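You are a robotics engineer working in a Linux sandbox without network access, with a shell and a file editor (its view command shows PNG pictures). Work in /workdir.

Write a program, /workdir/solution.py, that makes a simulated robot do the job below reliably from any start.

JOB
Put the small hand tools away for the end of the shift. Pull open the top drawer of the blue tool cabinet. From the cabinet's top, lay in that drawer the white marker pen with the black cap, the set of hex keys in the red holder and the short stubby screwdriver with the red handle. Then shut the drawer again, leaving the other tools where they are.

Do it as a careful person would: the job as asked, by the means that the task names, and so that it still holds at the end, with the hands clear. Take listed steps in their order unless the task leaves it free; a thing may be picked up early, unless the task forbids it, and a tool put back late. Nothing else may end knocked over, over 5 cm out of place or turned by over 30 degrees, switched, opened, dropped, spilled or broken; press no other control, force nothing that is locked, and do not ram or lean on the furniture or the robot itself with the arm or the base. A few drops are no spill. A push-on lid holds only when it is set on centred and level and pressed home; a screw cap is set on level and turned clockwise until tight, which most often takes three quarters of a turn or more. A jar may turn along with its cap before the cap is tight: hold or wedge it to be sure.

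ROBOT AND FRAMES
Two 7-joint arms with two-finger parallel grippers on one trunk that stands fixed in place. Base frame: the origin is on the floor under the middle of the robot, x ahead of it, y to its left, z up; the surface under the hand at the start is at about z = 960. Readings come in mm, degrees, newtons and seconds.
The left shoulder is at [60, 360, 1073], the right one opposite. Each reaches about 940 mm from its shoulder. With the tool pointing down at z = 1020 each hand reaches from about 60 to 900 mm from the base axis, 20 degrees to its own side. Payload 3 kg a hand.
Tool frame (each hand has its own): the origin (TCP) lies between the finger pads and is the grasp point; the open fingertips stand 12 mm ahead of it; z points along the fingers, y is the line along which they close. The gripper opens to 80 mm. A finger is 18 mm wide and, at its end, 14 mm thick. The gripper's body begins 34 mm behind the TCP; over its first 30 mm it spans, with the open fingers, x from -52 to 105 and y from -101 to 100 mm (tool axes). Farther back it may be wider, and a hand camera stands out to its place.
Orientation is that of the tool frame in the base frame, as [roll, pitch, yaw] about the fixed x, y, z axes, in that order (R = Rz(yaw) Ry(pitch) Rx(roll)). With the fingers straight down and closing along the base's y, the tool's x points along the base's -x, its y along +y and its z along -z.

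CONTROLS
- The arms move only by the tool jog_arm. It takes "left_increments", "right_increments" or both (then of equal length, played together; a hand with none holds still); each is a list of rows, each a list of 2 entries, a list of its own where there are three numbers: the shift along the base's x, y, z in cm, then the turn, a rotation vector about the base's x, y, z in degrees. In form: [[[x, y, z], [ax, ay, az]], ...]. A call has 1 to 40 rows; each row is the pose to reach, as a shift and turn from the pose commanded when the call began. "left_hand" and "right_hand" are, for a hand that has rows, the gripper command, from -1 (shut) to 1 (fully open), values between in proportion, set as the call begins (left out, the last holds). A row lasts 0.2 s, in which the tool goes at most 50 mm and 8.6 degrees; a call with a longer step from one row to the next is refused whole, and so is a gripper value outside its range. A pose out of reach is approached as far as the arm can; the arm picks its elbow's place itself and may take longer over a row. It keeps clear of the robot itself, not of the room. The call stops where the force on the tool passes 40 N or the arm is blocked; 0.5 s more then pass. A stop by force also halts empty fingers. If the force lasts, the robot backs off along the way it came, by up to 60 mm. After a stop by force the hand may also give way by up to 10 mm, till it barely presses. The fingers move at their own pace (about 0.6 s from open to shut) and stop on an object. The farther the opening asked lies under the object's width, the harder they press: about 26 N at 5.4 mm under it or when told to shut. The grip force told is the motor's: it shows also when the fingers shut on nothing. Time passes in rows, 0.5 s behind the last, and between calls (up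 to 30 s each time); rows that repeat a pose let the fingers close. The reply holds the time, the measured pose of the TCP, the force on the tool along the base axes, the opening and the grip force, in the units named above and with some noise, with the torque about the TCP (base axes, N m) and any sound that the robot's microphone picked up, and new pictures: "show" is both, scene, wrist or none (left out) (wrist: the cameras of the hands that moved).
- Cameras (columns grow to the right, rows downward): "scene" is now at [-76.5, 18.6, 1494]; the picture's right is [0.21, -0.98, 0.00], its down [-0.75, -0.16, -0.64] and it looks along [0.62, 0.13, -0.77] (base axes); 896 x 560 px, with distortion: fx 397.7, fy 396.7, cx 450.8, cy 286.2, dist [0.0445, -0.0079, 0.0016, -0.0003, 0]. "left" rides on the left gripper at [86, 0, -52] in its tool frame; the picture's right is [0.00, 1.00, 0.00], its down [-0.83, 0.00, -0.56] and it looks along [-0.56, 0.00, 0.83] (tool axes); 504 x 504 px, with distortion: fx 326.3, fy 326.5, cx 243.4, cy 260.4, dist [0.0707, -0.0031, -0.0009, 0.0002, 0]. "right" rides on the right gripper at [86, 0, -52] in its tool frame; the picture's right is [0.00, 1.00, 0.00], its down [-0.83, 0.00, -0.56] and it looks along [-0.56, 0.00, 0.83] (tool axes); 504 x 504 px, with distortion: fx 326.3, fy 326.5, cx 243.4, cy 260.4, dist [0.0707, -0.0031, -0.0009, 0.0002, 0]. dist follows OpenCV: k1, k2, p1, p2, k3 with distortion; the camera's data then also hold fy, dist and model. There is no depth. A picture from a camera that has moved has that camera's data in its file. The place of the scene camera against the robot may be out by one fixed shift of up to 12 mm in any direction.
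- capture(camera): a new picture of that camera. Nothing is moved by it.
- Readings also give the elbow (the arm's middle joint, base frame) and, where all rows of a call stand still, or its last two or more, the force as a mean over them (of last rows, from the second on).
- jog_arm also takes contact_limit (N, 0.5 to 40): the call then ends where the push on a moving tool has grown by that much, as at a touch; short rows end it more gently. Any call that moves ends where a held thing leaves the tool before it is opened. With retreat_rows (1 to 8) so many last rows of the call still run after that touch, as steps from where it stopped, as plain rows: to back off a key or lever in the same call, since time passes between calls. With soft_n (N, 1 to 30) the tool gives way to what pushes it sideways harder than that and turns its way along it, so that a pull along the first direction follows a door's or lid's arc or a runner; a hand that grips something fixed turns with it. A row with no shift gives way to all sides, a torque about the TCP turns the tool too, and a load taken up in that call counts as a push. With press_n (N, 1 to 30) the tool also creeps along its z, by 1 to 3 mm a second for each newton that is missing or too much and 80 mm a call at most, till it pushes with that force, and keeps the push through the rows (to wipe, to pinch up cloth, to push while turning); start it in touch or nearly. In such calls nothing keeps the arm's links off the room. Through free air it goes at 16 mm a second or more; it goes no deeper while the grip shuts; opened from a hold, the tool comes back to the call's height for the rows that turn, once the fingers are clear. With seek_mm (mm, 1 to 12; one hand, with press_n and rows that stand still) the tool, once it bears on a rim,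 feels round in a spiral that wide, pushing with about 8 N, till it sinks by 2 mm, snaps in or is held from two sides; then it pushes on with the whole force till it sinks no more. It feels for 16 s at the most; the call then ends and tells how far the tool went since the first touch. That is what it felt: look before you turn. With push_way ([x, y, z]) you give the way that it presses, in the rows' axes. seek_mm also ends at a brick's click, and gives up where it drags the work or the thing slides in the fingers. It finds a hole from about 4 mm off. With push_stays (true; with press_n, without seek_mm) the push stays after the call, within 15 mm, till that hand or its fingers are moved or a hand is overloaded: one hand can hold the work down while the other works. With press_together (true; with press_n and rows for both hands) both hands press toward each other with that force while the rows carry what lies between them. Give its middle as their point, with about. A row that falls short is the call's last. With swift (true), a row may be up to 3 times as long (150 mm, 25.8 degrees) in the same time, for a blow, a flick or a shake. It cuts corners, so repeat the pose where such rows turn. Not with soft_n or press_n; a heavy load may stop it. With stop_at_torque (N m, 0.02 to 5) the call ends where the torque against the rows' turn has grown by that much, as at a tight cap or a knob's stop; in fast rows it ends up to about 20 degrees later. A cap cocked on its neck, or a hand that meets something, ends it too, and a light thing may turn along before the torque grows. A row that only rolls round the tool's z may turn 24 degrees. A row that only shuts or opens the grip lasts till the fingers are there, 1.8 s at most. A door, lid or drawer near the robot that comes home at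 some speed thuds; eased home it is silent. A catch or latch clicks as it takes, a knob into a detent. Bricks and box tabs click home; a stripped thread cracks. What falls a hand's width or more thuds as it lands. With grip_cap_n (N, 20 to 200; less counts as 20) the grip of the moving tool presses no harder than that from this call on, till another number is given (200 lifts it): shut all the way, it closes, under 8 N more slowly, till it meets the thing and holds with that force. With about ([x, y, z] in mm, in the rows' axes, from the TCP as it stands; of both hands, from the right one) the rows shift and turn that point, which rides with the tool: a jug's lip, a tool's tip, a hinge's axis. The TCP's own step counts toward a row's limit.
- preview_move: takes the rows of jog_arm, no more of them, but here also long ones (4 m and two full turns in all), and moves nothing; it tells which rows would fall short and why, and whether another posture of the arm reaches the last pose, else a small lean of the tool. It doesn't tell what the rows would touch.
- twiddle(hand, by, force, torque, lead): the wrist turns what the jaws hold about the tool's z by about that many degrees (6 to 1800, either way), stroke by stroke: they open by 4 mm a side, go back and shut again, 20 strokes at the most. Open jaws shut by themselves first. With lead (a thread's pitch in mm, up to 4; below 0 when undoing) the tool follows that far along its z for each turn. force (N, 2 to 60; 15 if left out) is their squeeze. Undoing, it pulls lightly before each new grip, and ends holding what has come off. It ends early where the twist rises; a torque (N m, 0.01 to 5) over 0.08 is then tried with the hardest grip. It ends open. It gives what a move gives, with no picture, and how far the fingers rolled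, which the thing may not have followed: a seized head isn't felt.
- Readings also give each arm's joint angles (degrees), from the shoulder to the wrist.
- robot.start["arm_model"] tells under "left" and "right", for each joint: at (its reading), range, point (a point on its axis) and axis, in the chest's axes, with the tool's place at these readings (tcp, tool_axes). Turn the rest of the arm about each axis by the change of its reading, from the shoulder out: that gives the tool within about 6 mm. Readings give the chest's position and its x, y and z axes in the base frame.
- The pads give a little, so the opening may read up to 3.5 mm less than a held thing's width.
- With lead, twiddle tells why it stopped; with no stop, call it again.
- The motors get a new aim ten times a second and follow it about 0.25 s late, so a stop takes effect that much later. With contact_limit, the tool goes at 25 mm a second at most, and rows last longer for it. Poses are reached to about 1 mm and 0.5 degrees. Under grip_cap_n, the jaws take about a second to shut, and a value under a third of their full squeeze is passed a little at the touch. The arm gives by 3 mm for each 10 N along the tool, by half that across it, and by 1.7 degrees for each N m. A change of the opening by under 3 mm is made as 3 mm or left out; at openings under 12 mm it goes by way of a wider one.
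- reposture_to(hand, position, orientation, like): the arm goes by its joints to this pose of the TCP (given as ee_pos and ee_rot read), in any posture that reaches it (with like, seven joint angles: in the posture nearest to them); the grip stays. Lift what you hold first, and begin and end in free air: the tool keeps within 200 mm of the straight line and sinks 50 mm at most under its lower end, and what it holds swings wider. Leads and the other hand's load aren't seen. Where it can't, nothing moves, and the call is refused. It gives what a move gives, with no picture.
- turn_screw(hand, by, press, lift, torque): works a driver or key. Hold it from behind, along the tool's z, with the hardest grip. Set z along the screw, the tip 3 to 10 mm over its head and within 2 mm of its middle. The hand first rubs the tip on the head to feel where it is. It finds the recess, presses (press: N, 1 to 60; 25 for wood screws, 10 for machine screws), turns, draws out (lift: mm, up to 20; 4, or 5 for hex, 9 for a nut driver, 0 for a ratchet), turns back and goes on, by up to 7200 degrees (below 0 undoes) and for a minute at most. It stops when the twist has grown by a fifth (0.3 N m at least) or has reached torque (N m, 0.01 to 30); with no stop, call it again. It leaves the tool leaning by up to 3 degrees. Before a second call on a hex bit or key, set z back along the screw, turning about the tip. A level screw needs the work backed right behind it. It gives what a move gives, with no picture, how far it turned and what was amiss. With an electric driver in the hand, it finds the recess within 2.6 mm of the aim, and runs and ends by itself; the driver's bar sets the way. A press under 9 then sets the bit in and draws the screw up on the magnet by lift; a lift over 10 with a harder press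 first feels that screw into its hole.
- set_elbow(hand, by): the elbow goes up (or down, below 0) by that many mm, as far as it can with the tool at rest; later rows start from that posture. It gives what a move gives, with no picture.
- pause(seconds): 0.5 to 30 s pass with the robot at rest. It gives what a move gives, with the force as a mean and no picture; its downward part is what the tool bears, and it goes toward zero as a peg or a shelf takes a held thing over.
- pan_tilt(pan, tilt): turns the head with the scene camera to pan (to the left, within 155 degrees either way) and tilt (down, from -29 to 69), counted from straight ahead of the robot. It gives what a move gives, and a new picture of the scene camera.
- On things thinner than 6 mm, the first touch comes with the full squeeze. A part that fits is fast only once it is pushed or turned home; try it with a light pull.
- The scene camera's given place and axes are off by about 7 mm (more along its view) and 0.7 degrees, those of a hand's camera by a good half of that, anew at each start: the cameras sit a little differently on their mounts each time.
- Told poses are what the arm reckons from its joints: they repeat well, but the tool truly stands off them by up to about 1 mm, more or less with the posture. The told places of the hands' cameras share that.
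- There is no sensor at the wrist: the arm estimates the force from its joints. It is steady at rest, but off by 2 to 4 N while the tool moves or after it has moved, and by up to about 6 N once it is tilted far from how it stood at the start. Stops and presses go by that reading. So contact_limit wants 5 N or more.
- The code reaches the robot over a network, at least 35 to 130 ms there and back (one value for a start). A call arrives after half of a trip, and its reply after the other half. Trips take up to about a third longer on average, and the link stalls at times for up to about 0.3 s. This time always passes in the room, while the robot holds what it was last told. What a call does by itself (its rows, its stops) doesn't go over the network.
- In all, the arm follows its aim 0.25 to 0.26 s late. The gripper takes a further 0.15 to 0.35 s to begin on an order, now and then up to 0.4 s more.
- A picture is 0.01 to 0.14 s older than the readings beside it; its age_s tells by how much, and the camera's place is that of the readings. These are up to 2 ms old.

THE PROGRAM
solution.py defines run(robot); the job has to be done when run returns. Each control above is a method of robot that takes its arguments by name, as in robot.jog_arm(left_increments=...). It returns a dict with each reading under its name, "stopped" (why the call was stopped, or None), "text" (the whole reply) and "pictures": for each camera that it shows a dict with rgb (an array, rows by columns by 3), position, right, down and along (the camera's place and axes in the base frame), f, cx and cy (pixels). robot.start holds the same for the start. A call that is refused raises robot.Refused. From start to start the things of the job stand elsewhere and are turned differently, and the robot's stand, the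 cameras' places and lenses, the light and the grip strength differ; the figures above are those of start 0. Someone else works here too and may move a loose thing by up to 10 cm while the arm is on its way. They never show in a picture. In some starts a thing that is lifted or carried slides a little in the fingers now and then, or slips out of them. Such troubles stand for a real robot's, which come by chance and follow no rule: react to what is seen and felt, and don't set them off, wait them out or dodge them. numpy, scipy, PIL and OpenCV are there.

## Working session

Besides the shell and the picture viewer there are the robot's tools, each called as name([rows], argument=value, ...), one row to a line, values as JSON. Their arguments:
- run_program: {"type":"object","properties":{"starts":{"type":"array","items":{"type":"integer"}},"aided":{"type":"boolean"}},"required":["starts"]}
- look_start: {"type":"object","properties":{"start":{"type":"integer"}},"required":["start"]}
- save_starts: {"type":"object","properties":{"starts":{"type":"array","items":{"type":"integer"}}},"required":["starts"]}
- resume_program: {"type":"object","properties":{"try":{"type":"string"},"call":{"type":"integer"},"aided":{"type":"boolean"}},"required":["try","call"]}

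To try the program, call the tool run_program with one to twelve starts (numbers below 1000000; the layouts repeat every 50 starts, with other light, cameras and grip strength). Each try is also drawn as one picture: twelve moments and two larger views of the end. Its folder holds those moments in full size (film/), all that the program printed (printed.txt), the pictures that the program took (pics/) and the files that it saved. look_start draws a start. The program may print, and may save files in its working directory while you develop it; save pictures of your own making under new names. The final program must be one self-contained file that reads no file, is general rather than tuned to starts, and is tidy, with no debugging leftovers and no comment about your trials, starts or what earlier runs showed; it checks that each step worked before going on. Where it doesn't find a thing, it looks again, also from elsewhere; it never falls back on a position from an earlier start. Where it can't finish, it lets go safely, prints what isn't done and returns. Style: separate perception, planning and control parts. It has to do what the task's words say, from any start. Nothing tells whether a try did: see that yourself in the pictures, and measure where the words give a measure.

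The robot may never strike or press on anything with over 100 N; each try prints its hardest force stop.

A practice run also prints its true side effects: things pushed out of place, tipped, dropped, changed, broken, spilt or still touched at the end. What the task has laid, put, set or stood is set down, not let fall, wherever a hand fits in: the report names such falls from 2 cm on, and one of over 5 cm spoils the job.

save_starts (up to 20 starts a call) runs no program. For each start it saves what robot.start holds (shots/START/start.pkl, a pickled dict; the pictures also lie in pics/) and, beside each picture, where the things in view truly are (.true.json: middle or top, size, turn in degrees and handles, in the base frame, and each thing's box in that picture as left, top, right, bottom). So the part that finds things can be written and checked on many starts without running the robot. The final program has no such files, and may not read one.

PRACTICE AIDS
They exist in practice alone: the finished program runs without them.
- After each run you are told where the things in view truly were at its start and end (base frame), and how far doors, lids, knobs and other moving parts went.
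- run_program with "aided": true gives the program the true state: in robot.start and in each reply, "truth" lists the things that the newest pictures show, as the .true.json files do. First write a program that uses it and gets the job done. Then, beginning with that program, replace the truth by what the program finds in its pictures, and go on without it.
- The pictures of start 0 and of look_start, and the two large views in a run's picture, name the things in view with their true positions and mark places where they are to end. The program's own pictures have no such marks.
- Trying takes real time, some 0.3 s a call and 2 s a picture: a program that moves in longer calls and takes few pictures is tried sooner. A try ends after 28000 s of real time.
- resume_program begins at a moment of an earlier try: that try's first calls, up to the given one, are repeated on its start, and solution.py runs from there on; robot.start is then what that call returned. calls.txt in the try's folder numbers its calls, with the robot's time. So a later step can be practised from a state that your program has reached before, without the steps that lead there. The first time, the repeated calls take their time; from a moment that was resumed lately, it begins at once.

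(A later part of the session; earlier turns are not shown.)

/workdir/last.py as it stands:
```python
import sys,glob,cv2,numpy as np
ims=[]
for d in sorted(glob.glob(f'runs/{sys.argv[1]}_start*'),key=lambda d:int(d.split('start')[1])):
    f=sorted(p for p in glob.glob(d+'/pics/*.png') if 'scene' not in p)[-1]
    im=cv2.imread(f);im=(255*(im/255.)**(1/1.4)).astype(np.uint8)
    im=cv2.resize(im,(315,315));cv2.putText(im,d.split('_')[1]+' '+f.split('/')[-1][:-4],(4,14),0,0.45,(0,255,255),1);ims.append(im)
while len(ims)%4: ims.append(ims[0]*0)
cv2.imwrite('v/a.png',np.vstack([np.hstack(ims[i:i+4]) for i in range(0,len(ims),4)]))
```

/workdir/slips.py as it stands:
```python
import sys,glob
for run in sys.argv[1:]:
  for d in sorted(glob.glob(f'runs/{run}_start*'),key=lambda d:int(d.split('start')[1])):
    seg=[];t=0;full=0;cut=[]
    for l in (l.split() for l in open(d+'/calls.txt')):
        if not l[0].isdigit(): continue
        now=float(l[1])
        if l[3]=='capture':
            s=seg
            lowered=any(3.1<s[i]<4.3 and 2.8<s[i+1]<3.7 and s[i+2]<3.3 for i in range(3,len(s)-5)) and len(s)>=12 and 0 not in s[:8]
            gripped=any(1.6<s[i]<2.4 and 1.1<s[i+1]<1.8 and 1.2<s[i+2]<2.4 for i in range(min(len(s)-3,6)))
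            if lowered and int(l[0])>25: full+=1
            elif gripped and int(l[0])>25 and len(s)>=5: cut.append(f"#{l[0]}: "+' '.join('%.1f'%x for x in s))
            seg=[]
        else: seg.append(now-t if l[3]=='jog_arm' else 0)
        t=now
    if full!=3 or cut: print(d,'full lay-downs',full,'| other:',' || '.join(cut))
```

View /workdir/v/a.png

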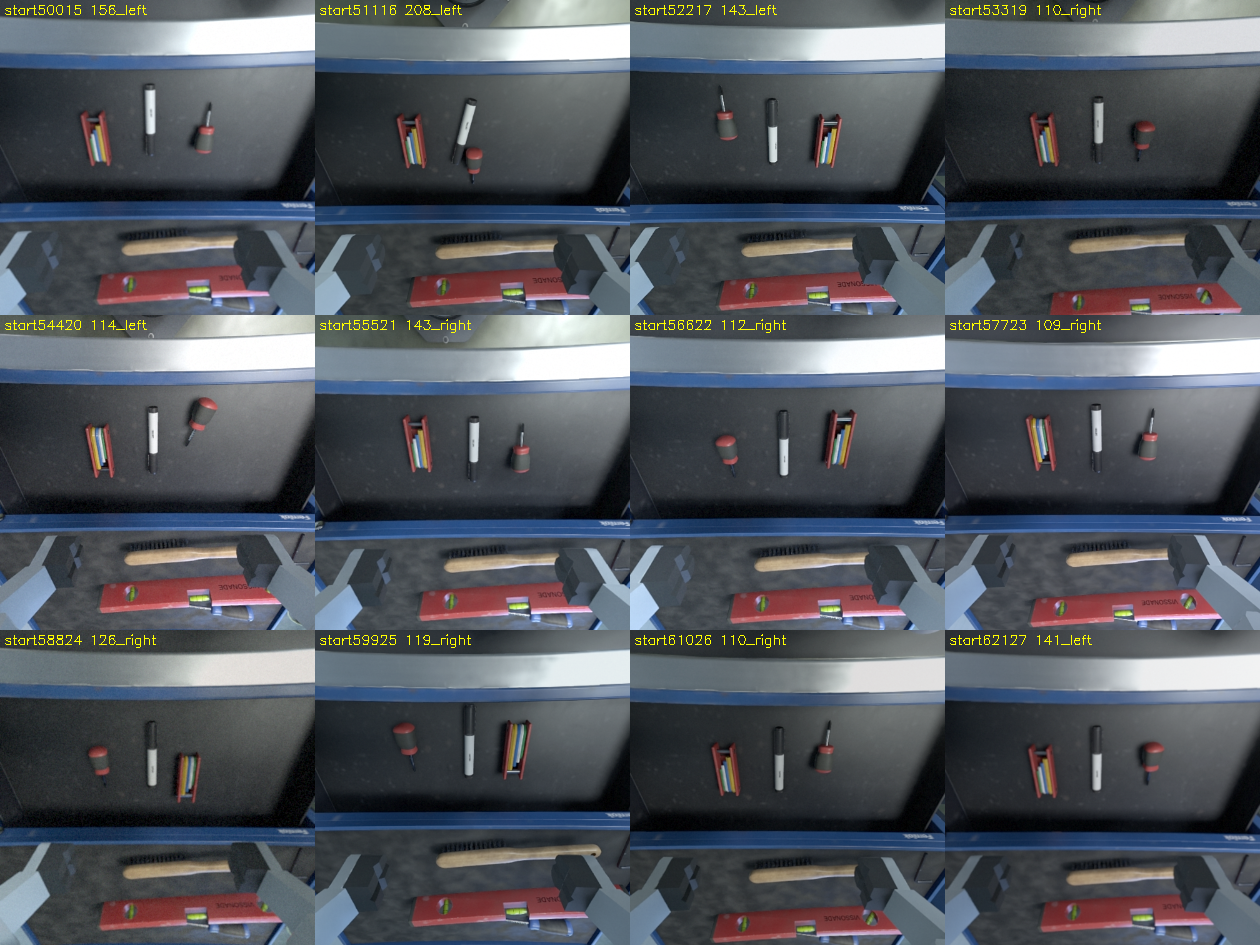

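run_program(starts=[70028,71130,72231,73332,74433,75534,76635,77737,78842,79945,81046,82147])

```text
start 70028: the program ran to its end; ended at 301 s after 114 calls; force stops 0; side effects: none; picture: runs/053_start70028/film.png
truly, at the start (base frame, mm): top tool cabinet drawer middle [521.0, 50.0, 872.0], slid to 0.0 (shut 0.0, open 375.0); marker pen middle [473.0, -167.0, 969.0], turned 120.0 degrees; hex key set middle [816.0, -74.0, 974.0], turned -86.0 degrees; stubby screwdriver middle [740.0, 4.0, 976.0], turned 109.0 degrees; spirit level middle [575.0, 149.0, 986.0], turned -83.0 degrees; wire brush middle [438.0, 126.0, 980.0], turned -83.0 degrees; flat screwdriver middle [684.0, 193.0, 975.0], turned -95.0 degrees; hex key middle [459.0, 348.0, 962.0], turned 7.0 degrees; second tool cabinet drawer middle [521.0, 50.0, 779.0], slid to 0.0 (shut 0.0, open 375.0)
truly, at the end (base frame, mm): top tool cabinet drawer middle [521.0, 50.0, 872.0], slid to -0.0 (shut 0.0, open 375.0); marker pen middle [509.0, -7.0, 861.0], turned 168.0 degrees; stubby screwdriver middle [470.0, 172.0, 869.0], turned 178.0 degrees; hex key middle [459.0, 348.0, 962.0], turned 7.0 degrees
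truly, parts that move: top tool cabinet drawer slides from 0 (shut) to 375 (open) mm: 0 at the start, 0 to 198.3 on the way, -0 at the end; second tool cabinet drawer slides from 0 (shut) to 375 (open) mm: 0 at the start, 0 to 0 on the way, 0 at the end; third tool cabinet drawer slides from 0 (shut) to 375 (open) mm: 0 at the start, 0 to 0 on the way, 0 at the end; fourth tool cabinet drawer slides from 0 (shut) to 375 (open) mm: 0 at the start, 0 to 0 on the way, 0 at the end
The three tools are in the shut drawer.

start 71130: the program ran to its end; ended at 328 s after 128 calls; force stops 0; side effects: none; picture: runs/053_start71130/film.png
truly, at the start (base frame, mm): top tool cabinet drawer middle [571.0, 0.0, 872.0], slid to 0.0 (shut 0.0, open 375.0); marker pen middle [574.0, -200.0, 969.0], turned 11.0 degrees; hex key set middle [777.0, -139.0, 974.0], turned -95.0 degrees; stubby screwdriver middle [841.0, -112.0, 976.0], turned -92.0 degrees; spirit level middle [688.0, 66.0, 986.0], turned -83.0 degrees; hex key middle [509.0, 298.0, 962.0], turned 7.0 degrees; flat screwdriver middle [797.0, 110.0, 975.0], turned -95.0 degrees; wire brush middle [488.0, 76.0, 980.0], turned -83.0 degrees
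truly, at the end (base frame, mm): top tool cabinet drawer middle [571.0, 0.0, 872.0], slid to -0.0 (shut 0.0, open 375.0); marker pen middle [575.0, -3.0, 861.0], turned 0.0 degrees; hex key set middle [550.0, -89.0, 866.0], turned 0.0 degrees; stubby screwdriver middle [553.0, 103.0, 869.0], turned 2.0 degrees; hex key middle [509.0, 298.0, 962.0], turned 7.0 degrees
truly, parts that move: top tool cabinet drawer slides from 0 (shut) to 375 (open) mm: 0 at the start, 0 to 249.9 on the way, -0 at the end; second tool cabinet drawer slides from 0 (shut) to 375 (open) mm: 0 at the start, 0 to 0 on the way, 0 at the end; third tool cabinet drawer slides from 0 (shut) to 375 (open) mm: 0 at the start, 0 to 0 on the way, 0 at the end; fourth tool cabinet drawer slides from 0 (shut) to 375 (open) mm: 0 at the start, 0 to 0 on the way, 0 at the end
The three tools are in the shut drawer.

start 72231: the program ran to its end; ended at 247 s after 104 calls; force stops 0; side effects: none; picture: runs/053_start72231/film.png
truly, at the start (base frame, mm): top tool cabinet drawer middle [571.0, 0.0, 872.0], slid to 0.0 (shut 0.0, open 375.0); marker pen middle [469.0, -173.0, 969.0], turned -99.0 degrees; hex key set middle [707.0, -168.0, 974.0], turned 3.0 degrees; stubby screwdriver middle [839.0, -277.0, 976.0], turned 85.0 degrees; spirit level middle [613.0, 99.0, 986.0], turned -83.0 degrees; wire brush middle [488.0, 76.0, 980.0], turned -82.0 degrees; flat screwdriver middle [722.0, 143.0, 975.0], turned -95.0 degrees; hex key middle [509.0, 298.0, 962.0], turned 7.0 degrees
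truly, at the end (base frame, mm): top tool cabinet drawer middle [571.0, 0.0, 872.0], slid to -0.0 (shut 0.0, open 375.0); marker pen middle [584.0, -127.0, 861.0], turned -146.0 degrees; hex key set middle [558.0, -1.0, 866.0], turned 0.0 degrees; stubby screwdriver middle [542.0, 99.0, 869.0], turned -180.0 degrees; hex key middle [509.0, 298.0, 962.0], turned 7.0 degrees
truly, parts that move: top tool cabinet drawer slides from 0 (shut) to 375 (open) mm: 0 at the start, 0 to 247 on the way, -0 at the end; second tool cabinet drawer slides from 0 (shut) to 375 (open) mm: 0 at the start, 0 to 0 on the way, 0 at the end; third tool cabinet drawer slides from 0 (shut) to 375 (open) mm: 0 at the start, 0 to 0 on the way, 0 at the end; fourth tool cabinet drawer slides from 0 (shut) to 375 (open) mm: 0 at the start, 0 to 0 on the way, 0 at the end
The three tools are in the shut drawer.

start 73332: the program ran to its end; ended at 334 s after 120 calls; force stops 0; side effects: none; picture: runs/053_start73332/film.png
truly, at the start (base frame, mm): top tool cabinet drawer middle [571.0, 50.0, 872.0], slid to 0.0 (shut 0.0, open 375.0); marker pen middle [509.0, -99.0, 969.0], turned 139.0 degrees; hex key set middle [825.0, -255.0, 974.0], turned -170.0 degrees; stubby screwdriver middle [844.0, 141.0, 976.0], turned -113.0 degrees; spirit level middle [633.0, 149.0, 986.0], turned -83.0 degrees; wire brush middle [488.0, 126.0, 980.0], turned -82.0 degrees; hex key middle [509.0, 348.0, 962.0], turned 7.0 degrees; flat screwdriver middle [742.0, 193.0, 975.0], turned -95.0 degrees
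truly, at the end (base frame, mm): top tool cabinet drawer middle [571.0, 50.0, 872.0], slid to -0.0 (shut 0.0, open 375.0); marker pen middle [575.0, 52.0, 861.0], turned 179.0 degrees; hex key set middle [595.0, -49.0, 866.0], turned 180.0 degrees; stubby screwdriver middle [597.0, 153.0, 869.0], turned 0.0 degrees; hex key middle [509.0, 348.0, 962.0], turned 7.0 degrees
truly, parts that move: top tool cabinet drawer slides from 0 (shut) to 375 (open) mm: 0 at the start, 0 to 248 on the way, -0 at the end; second tool cabinet drawer slides from 0 (shut) to 375 (open) mm: 0 at the start, 0 to 0 on the way, 0 at the end; third tool cabinet drawer slides from 0 (shut) to 375 (open) mm: 0 at the start, 0 to 0 on the way, 0 at the end; fourth tool cabinet drawer slides from 0 (shut) to 375 (open) mm: 0 at the start, 0 to 0 on the way, 0 at the end
The three tools are in the shut drawer.

start 74433: the program ran to its end; ended at 343 s after 115 calls; force stops 0; side effects: none; picture: runs/053_start74433/film.png
truly, at the start (base frame, mm): top tool cabinet drawer middle [571.0, 0.0, 872.0], slid to 0.0 (shut 0.0, open 375.0); marker pen middle [534.0, -187.0, 969.0], turned 65.0 degrees; hex key set middle [605.0, -191.0, 974.0], turned -88.0 degrees; stubby screwdriver middle [864.0, -86.0, 976.0], turned -86.0 degrees; wire brush middle [488.0, 76.0, 980.0], turned -82.0 degrees; spirit level middle [688.0, 65.0, 986.0], turned -83.0 degrees; hex key middle [509.0, 298.0, 962.0], turned 7.0 degrees; flat screwdriver middle [797.0, 109.0, 975.0], turned -95.0 degrees
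truly, at the end (base frame, mm): top tool cabinet drawer middle [571.0, 0.0, 872.0], slid to -0.0 (shut 0.0, open 375.0); marker pen middle [573.0, -3.0, 861.0], turned 1.0 degrees; hex key set middle [556.0, 100.0, 866.0], turned 180.0 degrees; stubby screwdriver middle [549.0, -106.0, 868.0], turned 7.0 degrees; hex key middle [509.0, 298.0, 962.0], turned 7.0 degrees
truly, parts that move: top tool cabinet drawer slides from 0 (shut) to 375 (open) mm: 0 at the start, 0 to 248.8 on the way, -0 at the end; second tool cabinet drawer slides from 0 (shut) to 375 (open) mm: 0 at the start, 0 to 0 on the way, 0 at the end; third tool cabinet drawer slides from 0 (shut) to 375 (open) mm: 0 at the start, 0 to 0 on the way, 0 at the end; fourth tool cabinet drawer slides from 0 (shut) to 375 (open) mm: 0 at the start, 0 to 0 on the way, 0 at the end
The three tools are in the shut drawer.

start 75534: the program ran to its end; ended at 464 s after 175 calls; force stops 0; side effects: none; picture: runs/053_start75534/film.png
truly, at the start (base frame, mm): top tool cabinet drawer middle [571.0, 150.0, 872.0], slid to 0.0 (shut 0.0, open 375.0); marker pen middle [590.0, -163.0, 969.0], turned 5.0 degrees; hex key set middle [759.0, -119.0, 974.0], turned 119.0 degrees; stubby screwdriver middle [852.0, -88.0, 976.0], turned -119.0 degrees; wire brush middle [488.0, 226.0, 980.0], turned -82.0 degrees; hex key middle [509.0, 448.0, 962.0], turned 7.0 degrees; spirit level middle [688.0, 216.0, 986.0], turned -83.0 degrees; flat screwdriver middle [797.0, 260.0, 975.0], turned -95.0 degrees
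truly, at the end (base frame, mm): top tool cabinet drawer middle [571.0, 150.0, 872.0], slid to -0.0 (shut 0.0, open 375.0); marker pen middle [581.0, 146.0, 861.0], turned 0.0 degrees; hex key set middle [557.0, 43.0, 866.0], turned 0.0 degrees; stubby screwdriver middle [551.0, 249.0, 861.0], turned 180.0 degrees; hex key middle [509.0, 448.0, 962.0], turned 7.0 degrees
truly, parts that move: top tool cabinet drawer slides from 0 (shut) to 375 (open) mm: 0 at the start, 0 to 246.2 on the way, -0 at the end; second tool cabinet drawer slides from 0 (shut) to 375 (open) mm: 0 at the start, 0 to 0 on the way, 0 at the end; third tool cabinet drawer slides from 0 (shut) to 375 (open) mm: 0 at the start, 0 to 0 on the way, 0 at the end; fourth tool cabinet drawer slides from 0 (shut) to 375 (open) mm: 0 at the start, 0 to 0 on the way, 0 at the end
The three tools are in the shut drawer.

start 76635: the program ran to its end; ended at 540 s after 167 calls; force stops 0; side effects: none; picture: runs/053_start76635/film.png
truly, at the start (base frame, mm): top tool cabinet drawer middle [621.0, 0.0, 872.0], slid to 0.0 (shut 0.0, open 375.0); marker pen middle [652.0, -231.0, 969.0], turned 94.0 degrees; hex key set middle [735.0, -231.0, 974.0], turned 152.0 degrees; stubby screwdriver middle [907.0, -165.0, 976.0], turned -94.0 degrees; spirit level middle [691.0, 99.0, 986.0], turned -83.0 degrees; hex key middle [559.0, 298.0, 962.0], turned 7.0 degrees; flat screwdriver middle [801.0, 143.0, 975.0], turned -95.0 degrees; wire brush middle [538.0, 76.0, 980.0], turned -83.0 degrees
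truly, at the end (base frame, mm): top tool cabinet drawer middle [621.0, 0.0, 872.0], slid to -0.0 (shut 0.0, open 375.0); marker pen middle [623.0, -1.0, 861.0], turned 0.0 degrees; hex key set middle [639.0, -102.0, 866.0], turned -180.0 degrees; stubby screwdriver middle [604.0, 103.0, 869.0], turned 179.0 degrees; hex key middle [559.0, 298.0, 962.0], turned 7.0 degrees
truly, parts that move: top tool cabinet drawer slides from 0 (shut) to 375 (open) mm: 0 at the start, 0 to 248.7 on the way, -0 at the end; second tool cabinet drawer slides from 0 (shut) to 375 (open) mm: 0 at the start, 0 to 0 on the way, 0 at the end; third tool cabinet drawer slides from 0 (shut) to 375 (open) mm: 0 at the start, 0 to 0 on the way, 0 at the end; fourth tool cabinet drawer slides from 0 (shut) to 375 (open) mm: 0 at the start, 0 to 0 on the way, 0 at the end
The three tools are in the shut drawer.

start 77737: the program ran to its end; ended at 339 s after 121 calls; force stops 0; side effects: none; picture: runs/053_start77737/film.png
truly, at the start (base frame, mm): top tool cabinet drawer middle [621.0, 100.0, 872.0], slid to 0.0 (shut 0.0, open 375.0); marker pen middle [600.0, -141.0, 969.0], turned -179.0 degrees; hex key set middle [717.0, -79.0, 974.0], turned 174.0 degrees; stubby screwdriver middle [868.0, 54.0, 976.0], turned 90.0 degrees; hex key middle [559.0, 398.0, 962.0], turned 7.0 degrees; spirit level middle [707.0, 199.0, 986.0], turned -83.0 degrees; wire brush middle [538.0, 176.0, 980.0], turned -83.0 degrees; flat screwdriver middle [817.0, 243.0, 975.0], turned -95.0 degrees
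truly, at the end (base frame, mm): top tool cabinet drawer middle [621.0, 100.0, 872.0], slid to -0.0 (shut 0.0, open 375.0); marker pen middle [645.0, 102.0, 861.0], turned -180.0 degrees; hex key set middle [610.0, -3.0, 866.0], turned 0.0 degrees; stubby screwdriver middle [613.0, 196.0, 868.0], turned 0.0 degrees; hex key middle [559.0, 398.0, 962.0], turned 7.0 degrees
truly, parts that move: top tool cabinet drawer slides from 0 (shut) to 375 (open) mm: 0 at the start, 0 to 248.5 on the way, -0 at the end; second tool cabinet drawer slides from 0 (shut) to 375 (open) mm: 0 at the start, 0 to 0 on the way, 0 at the end; third tool cabinet drawer slides from 0 (shut) to 375 (open) mm: 0 at the start, 0 to 0 on the way, 0 at the end; fourth tool cabinet drawer slides from 0 (shut) to 375 (open) mm: 0 at the start, 0 to 0 on the way, 0 at the end
The three tools are in the shut drawer.

start 78842: the program ran to its end; ended at 466 s after 170 calls; force stops 0; side effects: none; picture: runs/053_start78842/film.png
truly, at the start (base frame, mm): top tool cabinet drawer middle [621.0, 50.0, 872.0], slid to 0.0 (shut 0.0, open 375.0); marker pen middle [561.0, -183.0, 969.0], turned -129.0 degrees; hex key set middle [854.0, -141.0, 974.0], turned -133.0 degrees; stubby screwdriver middle [895.0, -30.0, 976.0], turned -166.0 degrees; wire brush middle [538.0, 126.0, 980.0], turned -82.0 degrees; hex key middle [559.0, 348.0, 962.0], turned 7.0 degrees; spirit level middle [761.0, 149.0, 986.0], turned -83.0 degrees; flat screwdriver middle [870.0, 193.0, 975.0], turned -95.0 degrees
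truly, at the end (base frame, mm): top tool cabinet drawer middle [621.0, 50.0, 872.0], slid to -0.0 (shut 0.0, open 375.0); marker pen middle [623.0, 53.0, 861.0], turned 180.0 degrees; hex key set middle [663.0, 138.0, 866.0], turned 180.0 degrees; stubby screwdriver middle [601.0, -44.0, 869.0], turned 0.0 degrees; hex key middle [559.0, 348.0, 962.0], turned 7.0 degrees
truly, parts that move: top tool cabinet drawer slides from 0 (shut) to 375 (open) mm: 0 at the start, 0 to 249.2 on the way, -0 at the end; second tool cabinet drawer slides from 0 (shut) to 375 (open) mm: 0 at the start, 0 to 0 on the way, 0 at the end; third tool cabinet drawer slides from 0 (shut) to 375 (open) mm: 0 at the start, 0 to 0 on the way, 0 at the end; fourth tool cabinet drawer slides from 0 (shut) to 375 (open) mm: 0 at the start, 0 to 0 on the way, 0 at the end
The three tools are in the shut drawer.

start 79945: the program ran to its end; ended at 234 s after 97 calls; force stops 0; side effects: none; picture: runs/053_start79945/film.png
truly, at the start (base frame, mm): top tool cabinet drawer middle [521.0, 50.0, 872.0], slid to 0.0 (shut 0.0, open 375.0); marker pen middle [438.0, -149.0, 969.0], turned -67.0 degrees; hex key set middle [756.0, -210.0, 974.0], turned -99.0 degrees; stubby screwdriver middle [597.0, -182.0, 976.0], turned 164.0 degrees; spirit level middle [610.0, 149.0, 986.0], turned -83.0 degrees; flat screwdriver middle [719.0, 193.0, 975.0], turned -95.0 degrees; wire brush middle [438.0, 126.0, 980.0], turned -83.0 degrees; hex key middle [459.0, 348.0, 962.0], turned 7.0 degrees
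truly, at the end (base frame, mm): top tool cabinet drawer middle [521.0, 50.0, 872.0], slid to -0.0 (shut 0.0, open 375.0); marker pen middle [497.0, 53.0, 861.0], turned 180.0 degrees; hex key set middle [501.0, -33.0, 866.0], turned 180.0 degrees; stubby screwdriver middle [473.0, 118.0, 869.0], turned -180.0 degrees; hex key middle [459.0, 348.0, 962.0], turned 7.0 degrees
truly, parts that move: top tool cabinet drawer slides from 0 (shut) to 375 (open) mm: 0 at the start, 0 to 198.9 on the way, -0 at the end; second tool cabinet drawer slides from 0 (shut) to 375 (open) mm: 0 at the start, 0 to 0 on the way, 0 at the end; third tool cabinet drawer slides from 0 (shut) to 375 (open) mm: 0 at the start, 0 to 0 on the way, 0 at the end; fourth tool cabinet drawer slides from 0 (shut) to 375 (open) mm: 0 at the start, 0 to 0 on the way, 0 at the end
The three tools are in the shut drawer.

start 81046: the program ran to its end; ended at 284 s after 107 calls; force stops 0; side effects: none; picture: runs/053_start81046/film.png
truly, at the start (base frame, mm): top tool cabinet drawer middle [571.0, 50.0, 872.0], slid to 0.0 (shut 0.0, open 375.0); marker pen middle [578.0, -169.0, 969.0], turned -161.0 degrees; hex key set middle [808.0, -186.0, 974.0], turned -162.0 degrees; stubby screwdriver middle [856.0, 174.0, 976.0], turned 75.0 degrees; spirit level middle [613.0, 149.0, 986.0], turned -83.0 degrees; hex key middle [509.0, 348.0, 962.0], turned 7.0 degrees; wire brush middle [488.0, 126.0, 980.0], turned -82.0 degrees; flat screwdriver middle [722.0, 193.0, 975.0], turned -95.0 degrees; second tool cabinet drawer middle [571.0, 50.0, 779.0], slid to 0.0 (shut 0.0, open 375.0)
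truly, at the end (base frame, mm): top tool cabinet drawer middle [571.0, 50.0, 872.0], slid to -0.0 (shut 0.0, open 375.0); marker pen middle [572.0, 53.0, 861.0], turned 180.0 degrees; hex key set middle [591.0, 156.0, 866.0], turned 179.0 degrees; stubby screwdriver middle [545.0, -53.0, 869.0], turned -180.0 degrees; hex key middle [509.0, 348.0, 962.0], turned 7.0 degrees
truly, parts that move: top tool cabinet drawer slides from 0 (shut) to 375 (open) mm: 0 at the start, 0 to 247 on the way, -0 at the end; second tool cabinet drawer slides from 0 (shut) to 375 (open) mm: 0 at the start, 0 to 0 on the way, 0 at the end; third tool cabinet drawer slides from 0 (shut) to 375 (open) mm: 0 at the start, 0 to 0 on the way, 0 at the end; fourth tool cabinet drawer slides from 0 (shut) to 375 (open) mm: 0 at the start, 0 to 0 on the way, 0 at the end
The three tools are in the shut drawer.

start 82147: the program ran to its end; ended at 288 s after 107 calls; force stops 0; side effects: none; picture: runs/053_start82147/film.png
truly, at the start (base frame, mm): top tool cabinet drawer middle [571.0, 100.0, 872.0], slid to 0.0 (shut 0.0, open 375.0); marker pen middle [533.0, -45.0, 969.0], turned 137.0 degrees; hex key set middle [635.0, -153.0, 974.0], turned -21.0 degrees; stubby screwdriver middle [792.0, -32.0, 976.0], turned -92.0 degrees; spirit level middle [655.0, 199.0, 986.0], turned -83.0 degrees; wire brush middle [488.0, 176.0, 980.0], turned -83.0 degrees; hex key middle [509.0, 398.0, 962.0], turned 7.0 degrees; flat screwdriver middle [764.0, 243.0, 975.0], turned -95.0 degrees; second tool cabinet drawer middle [571.0, 100.0, 779.0], slid to 0.0 (shut 0.0, open 375.0)
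truly, at the end (base frame, mm): top tool cabinet drawer middle [571.0, 100.0, 872.0], slid to -0.0 (shut 0.0, open 375.0); marker pen middle [613.0, -30.0, 862.0], turned 180.0 degrees; hex key set middle [562.0, 103.0, 866.0], turned 0.0 degrees; stubby screwdriver middle [540.0, 208.0, 869.0], turned 179.0 degrees; hex key middle [509.0, 398.0, 962.0], turned 7.0 degrees
truly, parts that move: top tool cabinet drawer slides from 0 (shut) to 375 (open) mm: 0 at the start, 0 to 249.1 on the way, -0 at the end; second tool cabinet drawer slides from 0 (shut) to 375 (open) mm: 0 at the start, 0 to 0 on the way, 0 at the end; third tool cabinet drawer slides from 0 (shut) to 375 (open) mm: 0 at the start, 0 to 0 on the way, 0 at the end; fourth tool cabinet drawer slides from 0 (shut) to 375 (open) mm: 0 at the start, 0 to 0 on the way, 0 at the end
The three tools are in the shut drawer.
```

```bash
cd /workdir && python slips.py 053; python last.py 053
```

```text
runs/053_start70028 full lay-downs 2 | other: #35: 1.9 1.4 2.1 1.8 3.4 1.6 2.0
runs/053_start72231 full lay-downs 2 | other: #33: 1.8 2.0 1.6 1.5 2.2 || #47: 1.8 1.4 2.0 1.8 3.3 1.0 2.4
runs/053_start74433 full lay-downs 3 | other: #77: 1.8 1.3 2.0 1.7 1.6 2.1
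runs/053_start75534 full lay-downs 3 | other: #33: 1.8 1.9 1.8 1.5 2.2 || #45: 1.8 2.1 1.7 1.6 1.8 || #79: 1.8 1.4 1.9 1.8 2.6 4.1 || #128: 1.9 1.4 1.9 1.8 3.4 1.6 3.3
```

View /workdir/v/a.png

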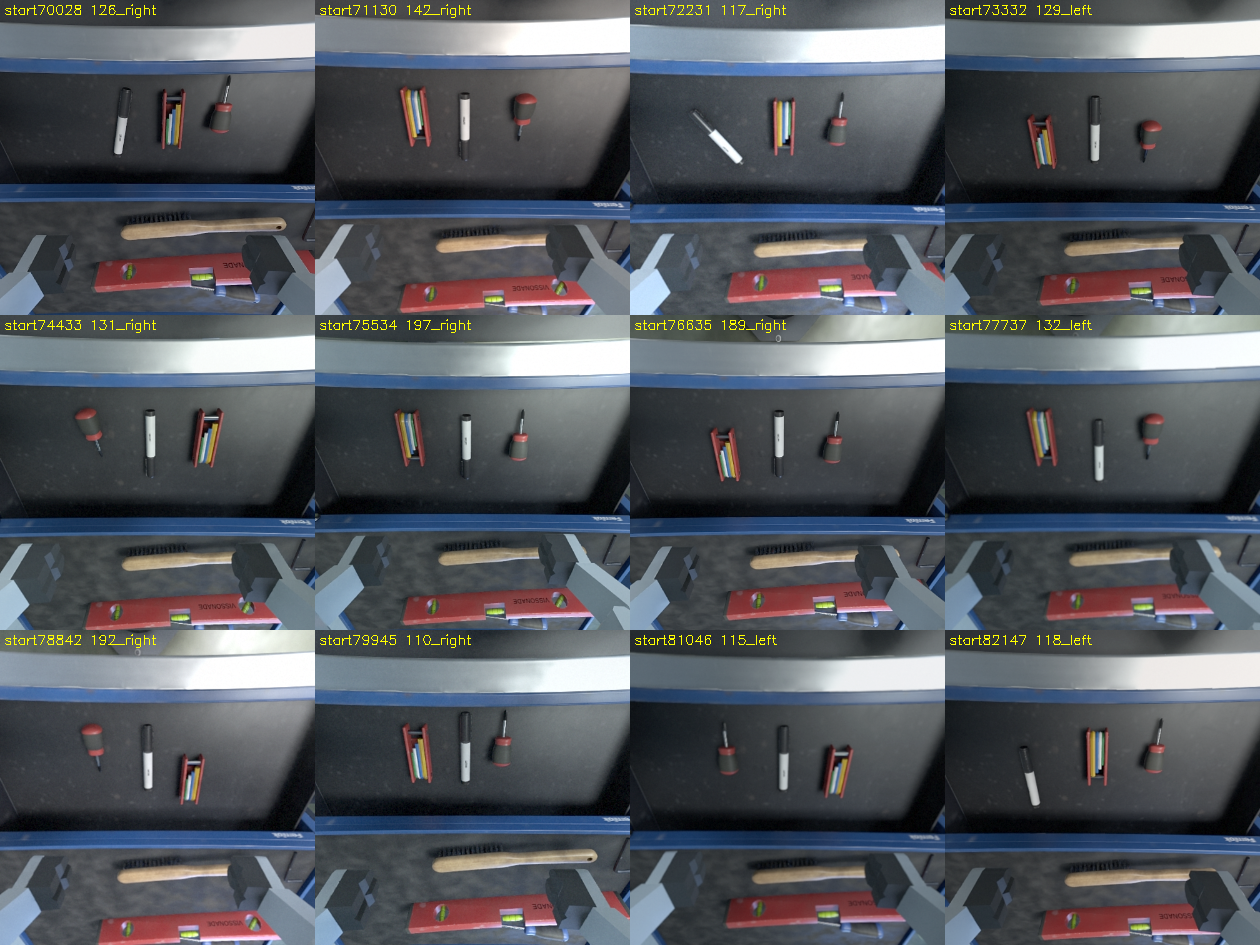

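```bash
cd /workdir && for s in 82147 76635 78842; do echo $s; awk '$1+0>0{ if($1>26 && $1<150) printf "%s", ($4=="capture"? "|"$1"c " : sprintf("%.1f%s ",$2-t,($4=="jog_arm"?"":substr($4,1,1)))); t=$2} END{print ""}' runs/053_start$s/calls.txt; done
```

```text
82147
|27c 2.6 |29c 2.3 1.7 4.2 |33c 1.8 1.3 1.9 1.8 4.3 3.3 3.1 2.7 1.7 1.9 2.0 2.3 |46c 4.3 2.9r 2.5r 1.7 |51c 2.1 1.6 3.9 |55c 2.3 1.3 2.0 1.7 5.5 3.3 3.1 2.5 1.8 1.9 1.9 2.0 |68c 5.6 3.7r 1.7 |72c 23.9 1.7 4.0 |76c 1.8 1.4 1.9 1.7 3.7 4.2 2.7 3.5 3.2 2.1 1.8 1.6 1.9 2.0 2.1 |92c 3.9 2.6r 4.8 1.7 2.7 4.4 4.9 5.0 1.3 5.0 4.0 3.3 1.7 2.0 4.3 
76635
|27c 1.8 1.4 2.0 1.7 5.3 3.4 3.2 2.5 1.7 2.0 2.0 1.9 |40c 3.3r 1.8 |43c 2.0 1.6 4.0 |47c 1.9 1.3 2.0 1.7 5.1 3.5 3.2 2.4 1.7 2.0 2.2 2.2 |60c 31.1r 1.8 |63c 15.1 1.9 4.4 |67c 1.8 1.4 1.0 1.6 1.6 2.0 |74c 7.6 1.8 |77c 14.7 |79c 13.7 2.0 4.4 |83c 1.2 2.2 1.6 2.2 |88c 16.7 |90c 16.7 2.2 4.2 |94c 2.0 1.8 1.6 1.9 |99c 16.8 1.0 |102c 4.6 |104c 15.1 |106c 15.7 2.1 4.4 |110c 1.8 1.7 1.6 2.0 |115c 18.8 4.6 |118c 4.6 |120c 18.6 |122c 4.8 1.8 4.1 1.8 1.4 4.9 5.0 2.6 1.7 1.6 1.8 |134c 3.2 |136c 1.8 1.7 4.0 1.8 1.3 2.0 1.8 5.5 3.1 3.4 3.1 2.6 1.6 
78842
|27c 2.0 1.4 2.0 1.8 4.5 3.4 3.2 2.0 1.8 2.0 2.0 2.0 2.0 |41c 3.7r 1.8 |44c 2.2 1.6 4.0 |48c 1.8 1.4 2.0 1.8 2.9 4.4 3.0 3.4 3.1 2.6 1.8 2.0 2.0 2.2 2.3r |64c 17.1r 1.8 |67c 12.0 2.2 2.8 |71c 2.0 1.6 2.6 1.6 2.0 |77c 5.8 2.5 |80c 10.8 |82c 10.6 2.3 3.0 |86c 1.6 1.6 5.1 0.8 1.6 2.2 |93c 6.3 |95c 10.3 |97c 10.8 2.2 3.0 |101c 2.0 1.6 5.0 0.8 1.6 2.4 |108c 6.6 |110c 12.6 |112c 11.1 2.2 2.8 |116c 1.9 1.6 2.6 1.6 2.2 |122c 5.7 |124c 5.5 1.8 4.2 1.8 1.4 5.0 3.6 1.8 1.6 1.8 |135c 1.9 |137c 1.9 1.6 4.0 1.8 1.4 2.0 1.9 3.6 5.0 2.2 3.4 3.2 
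```

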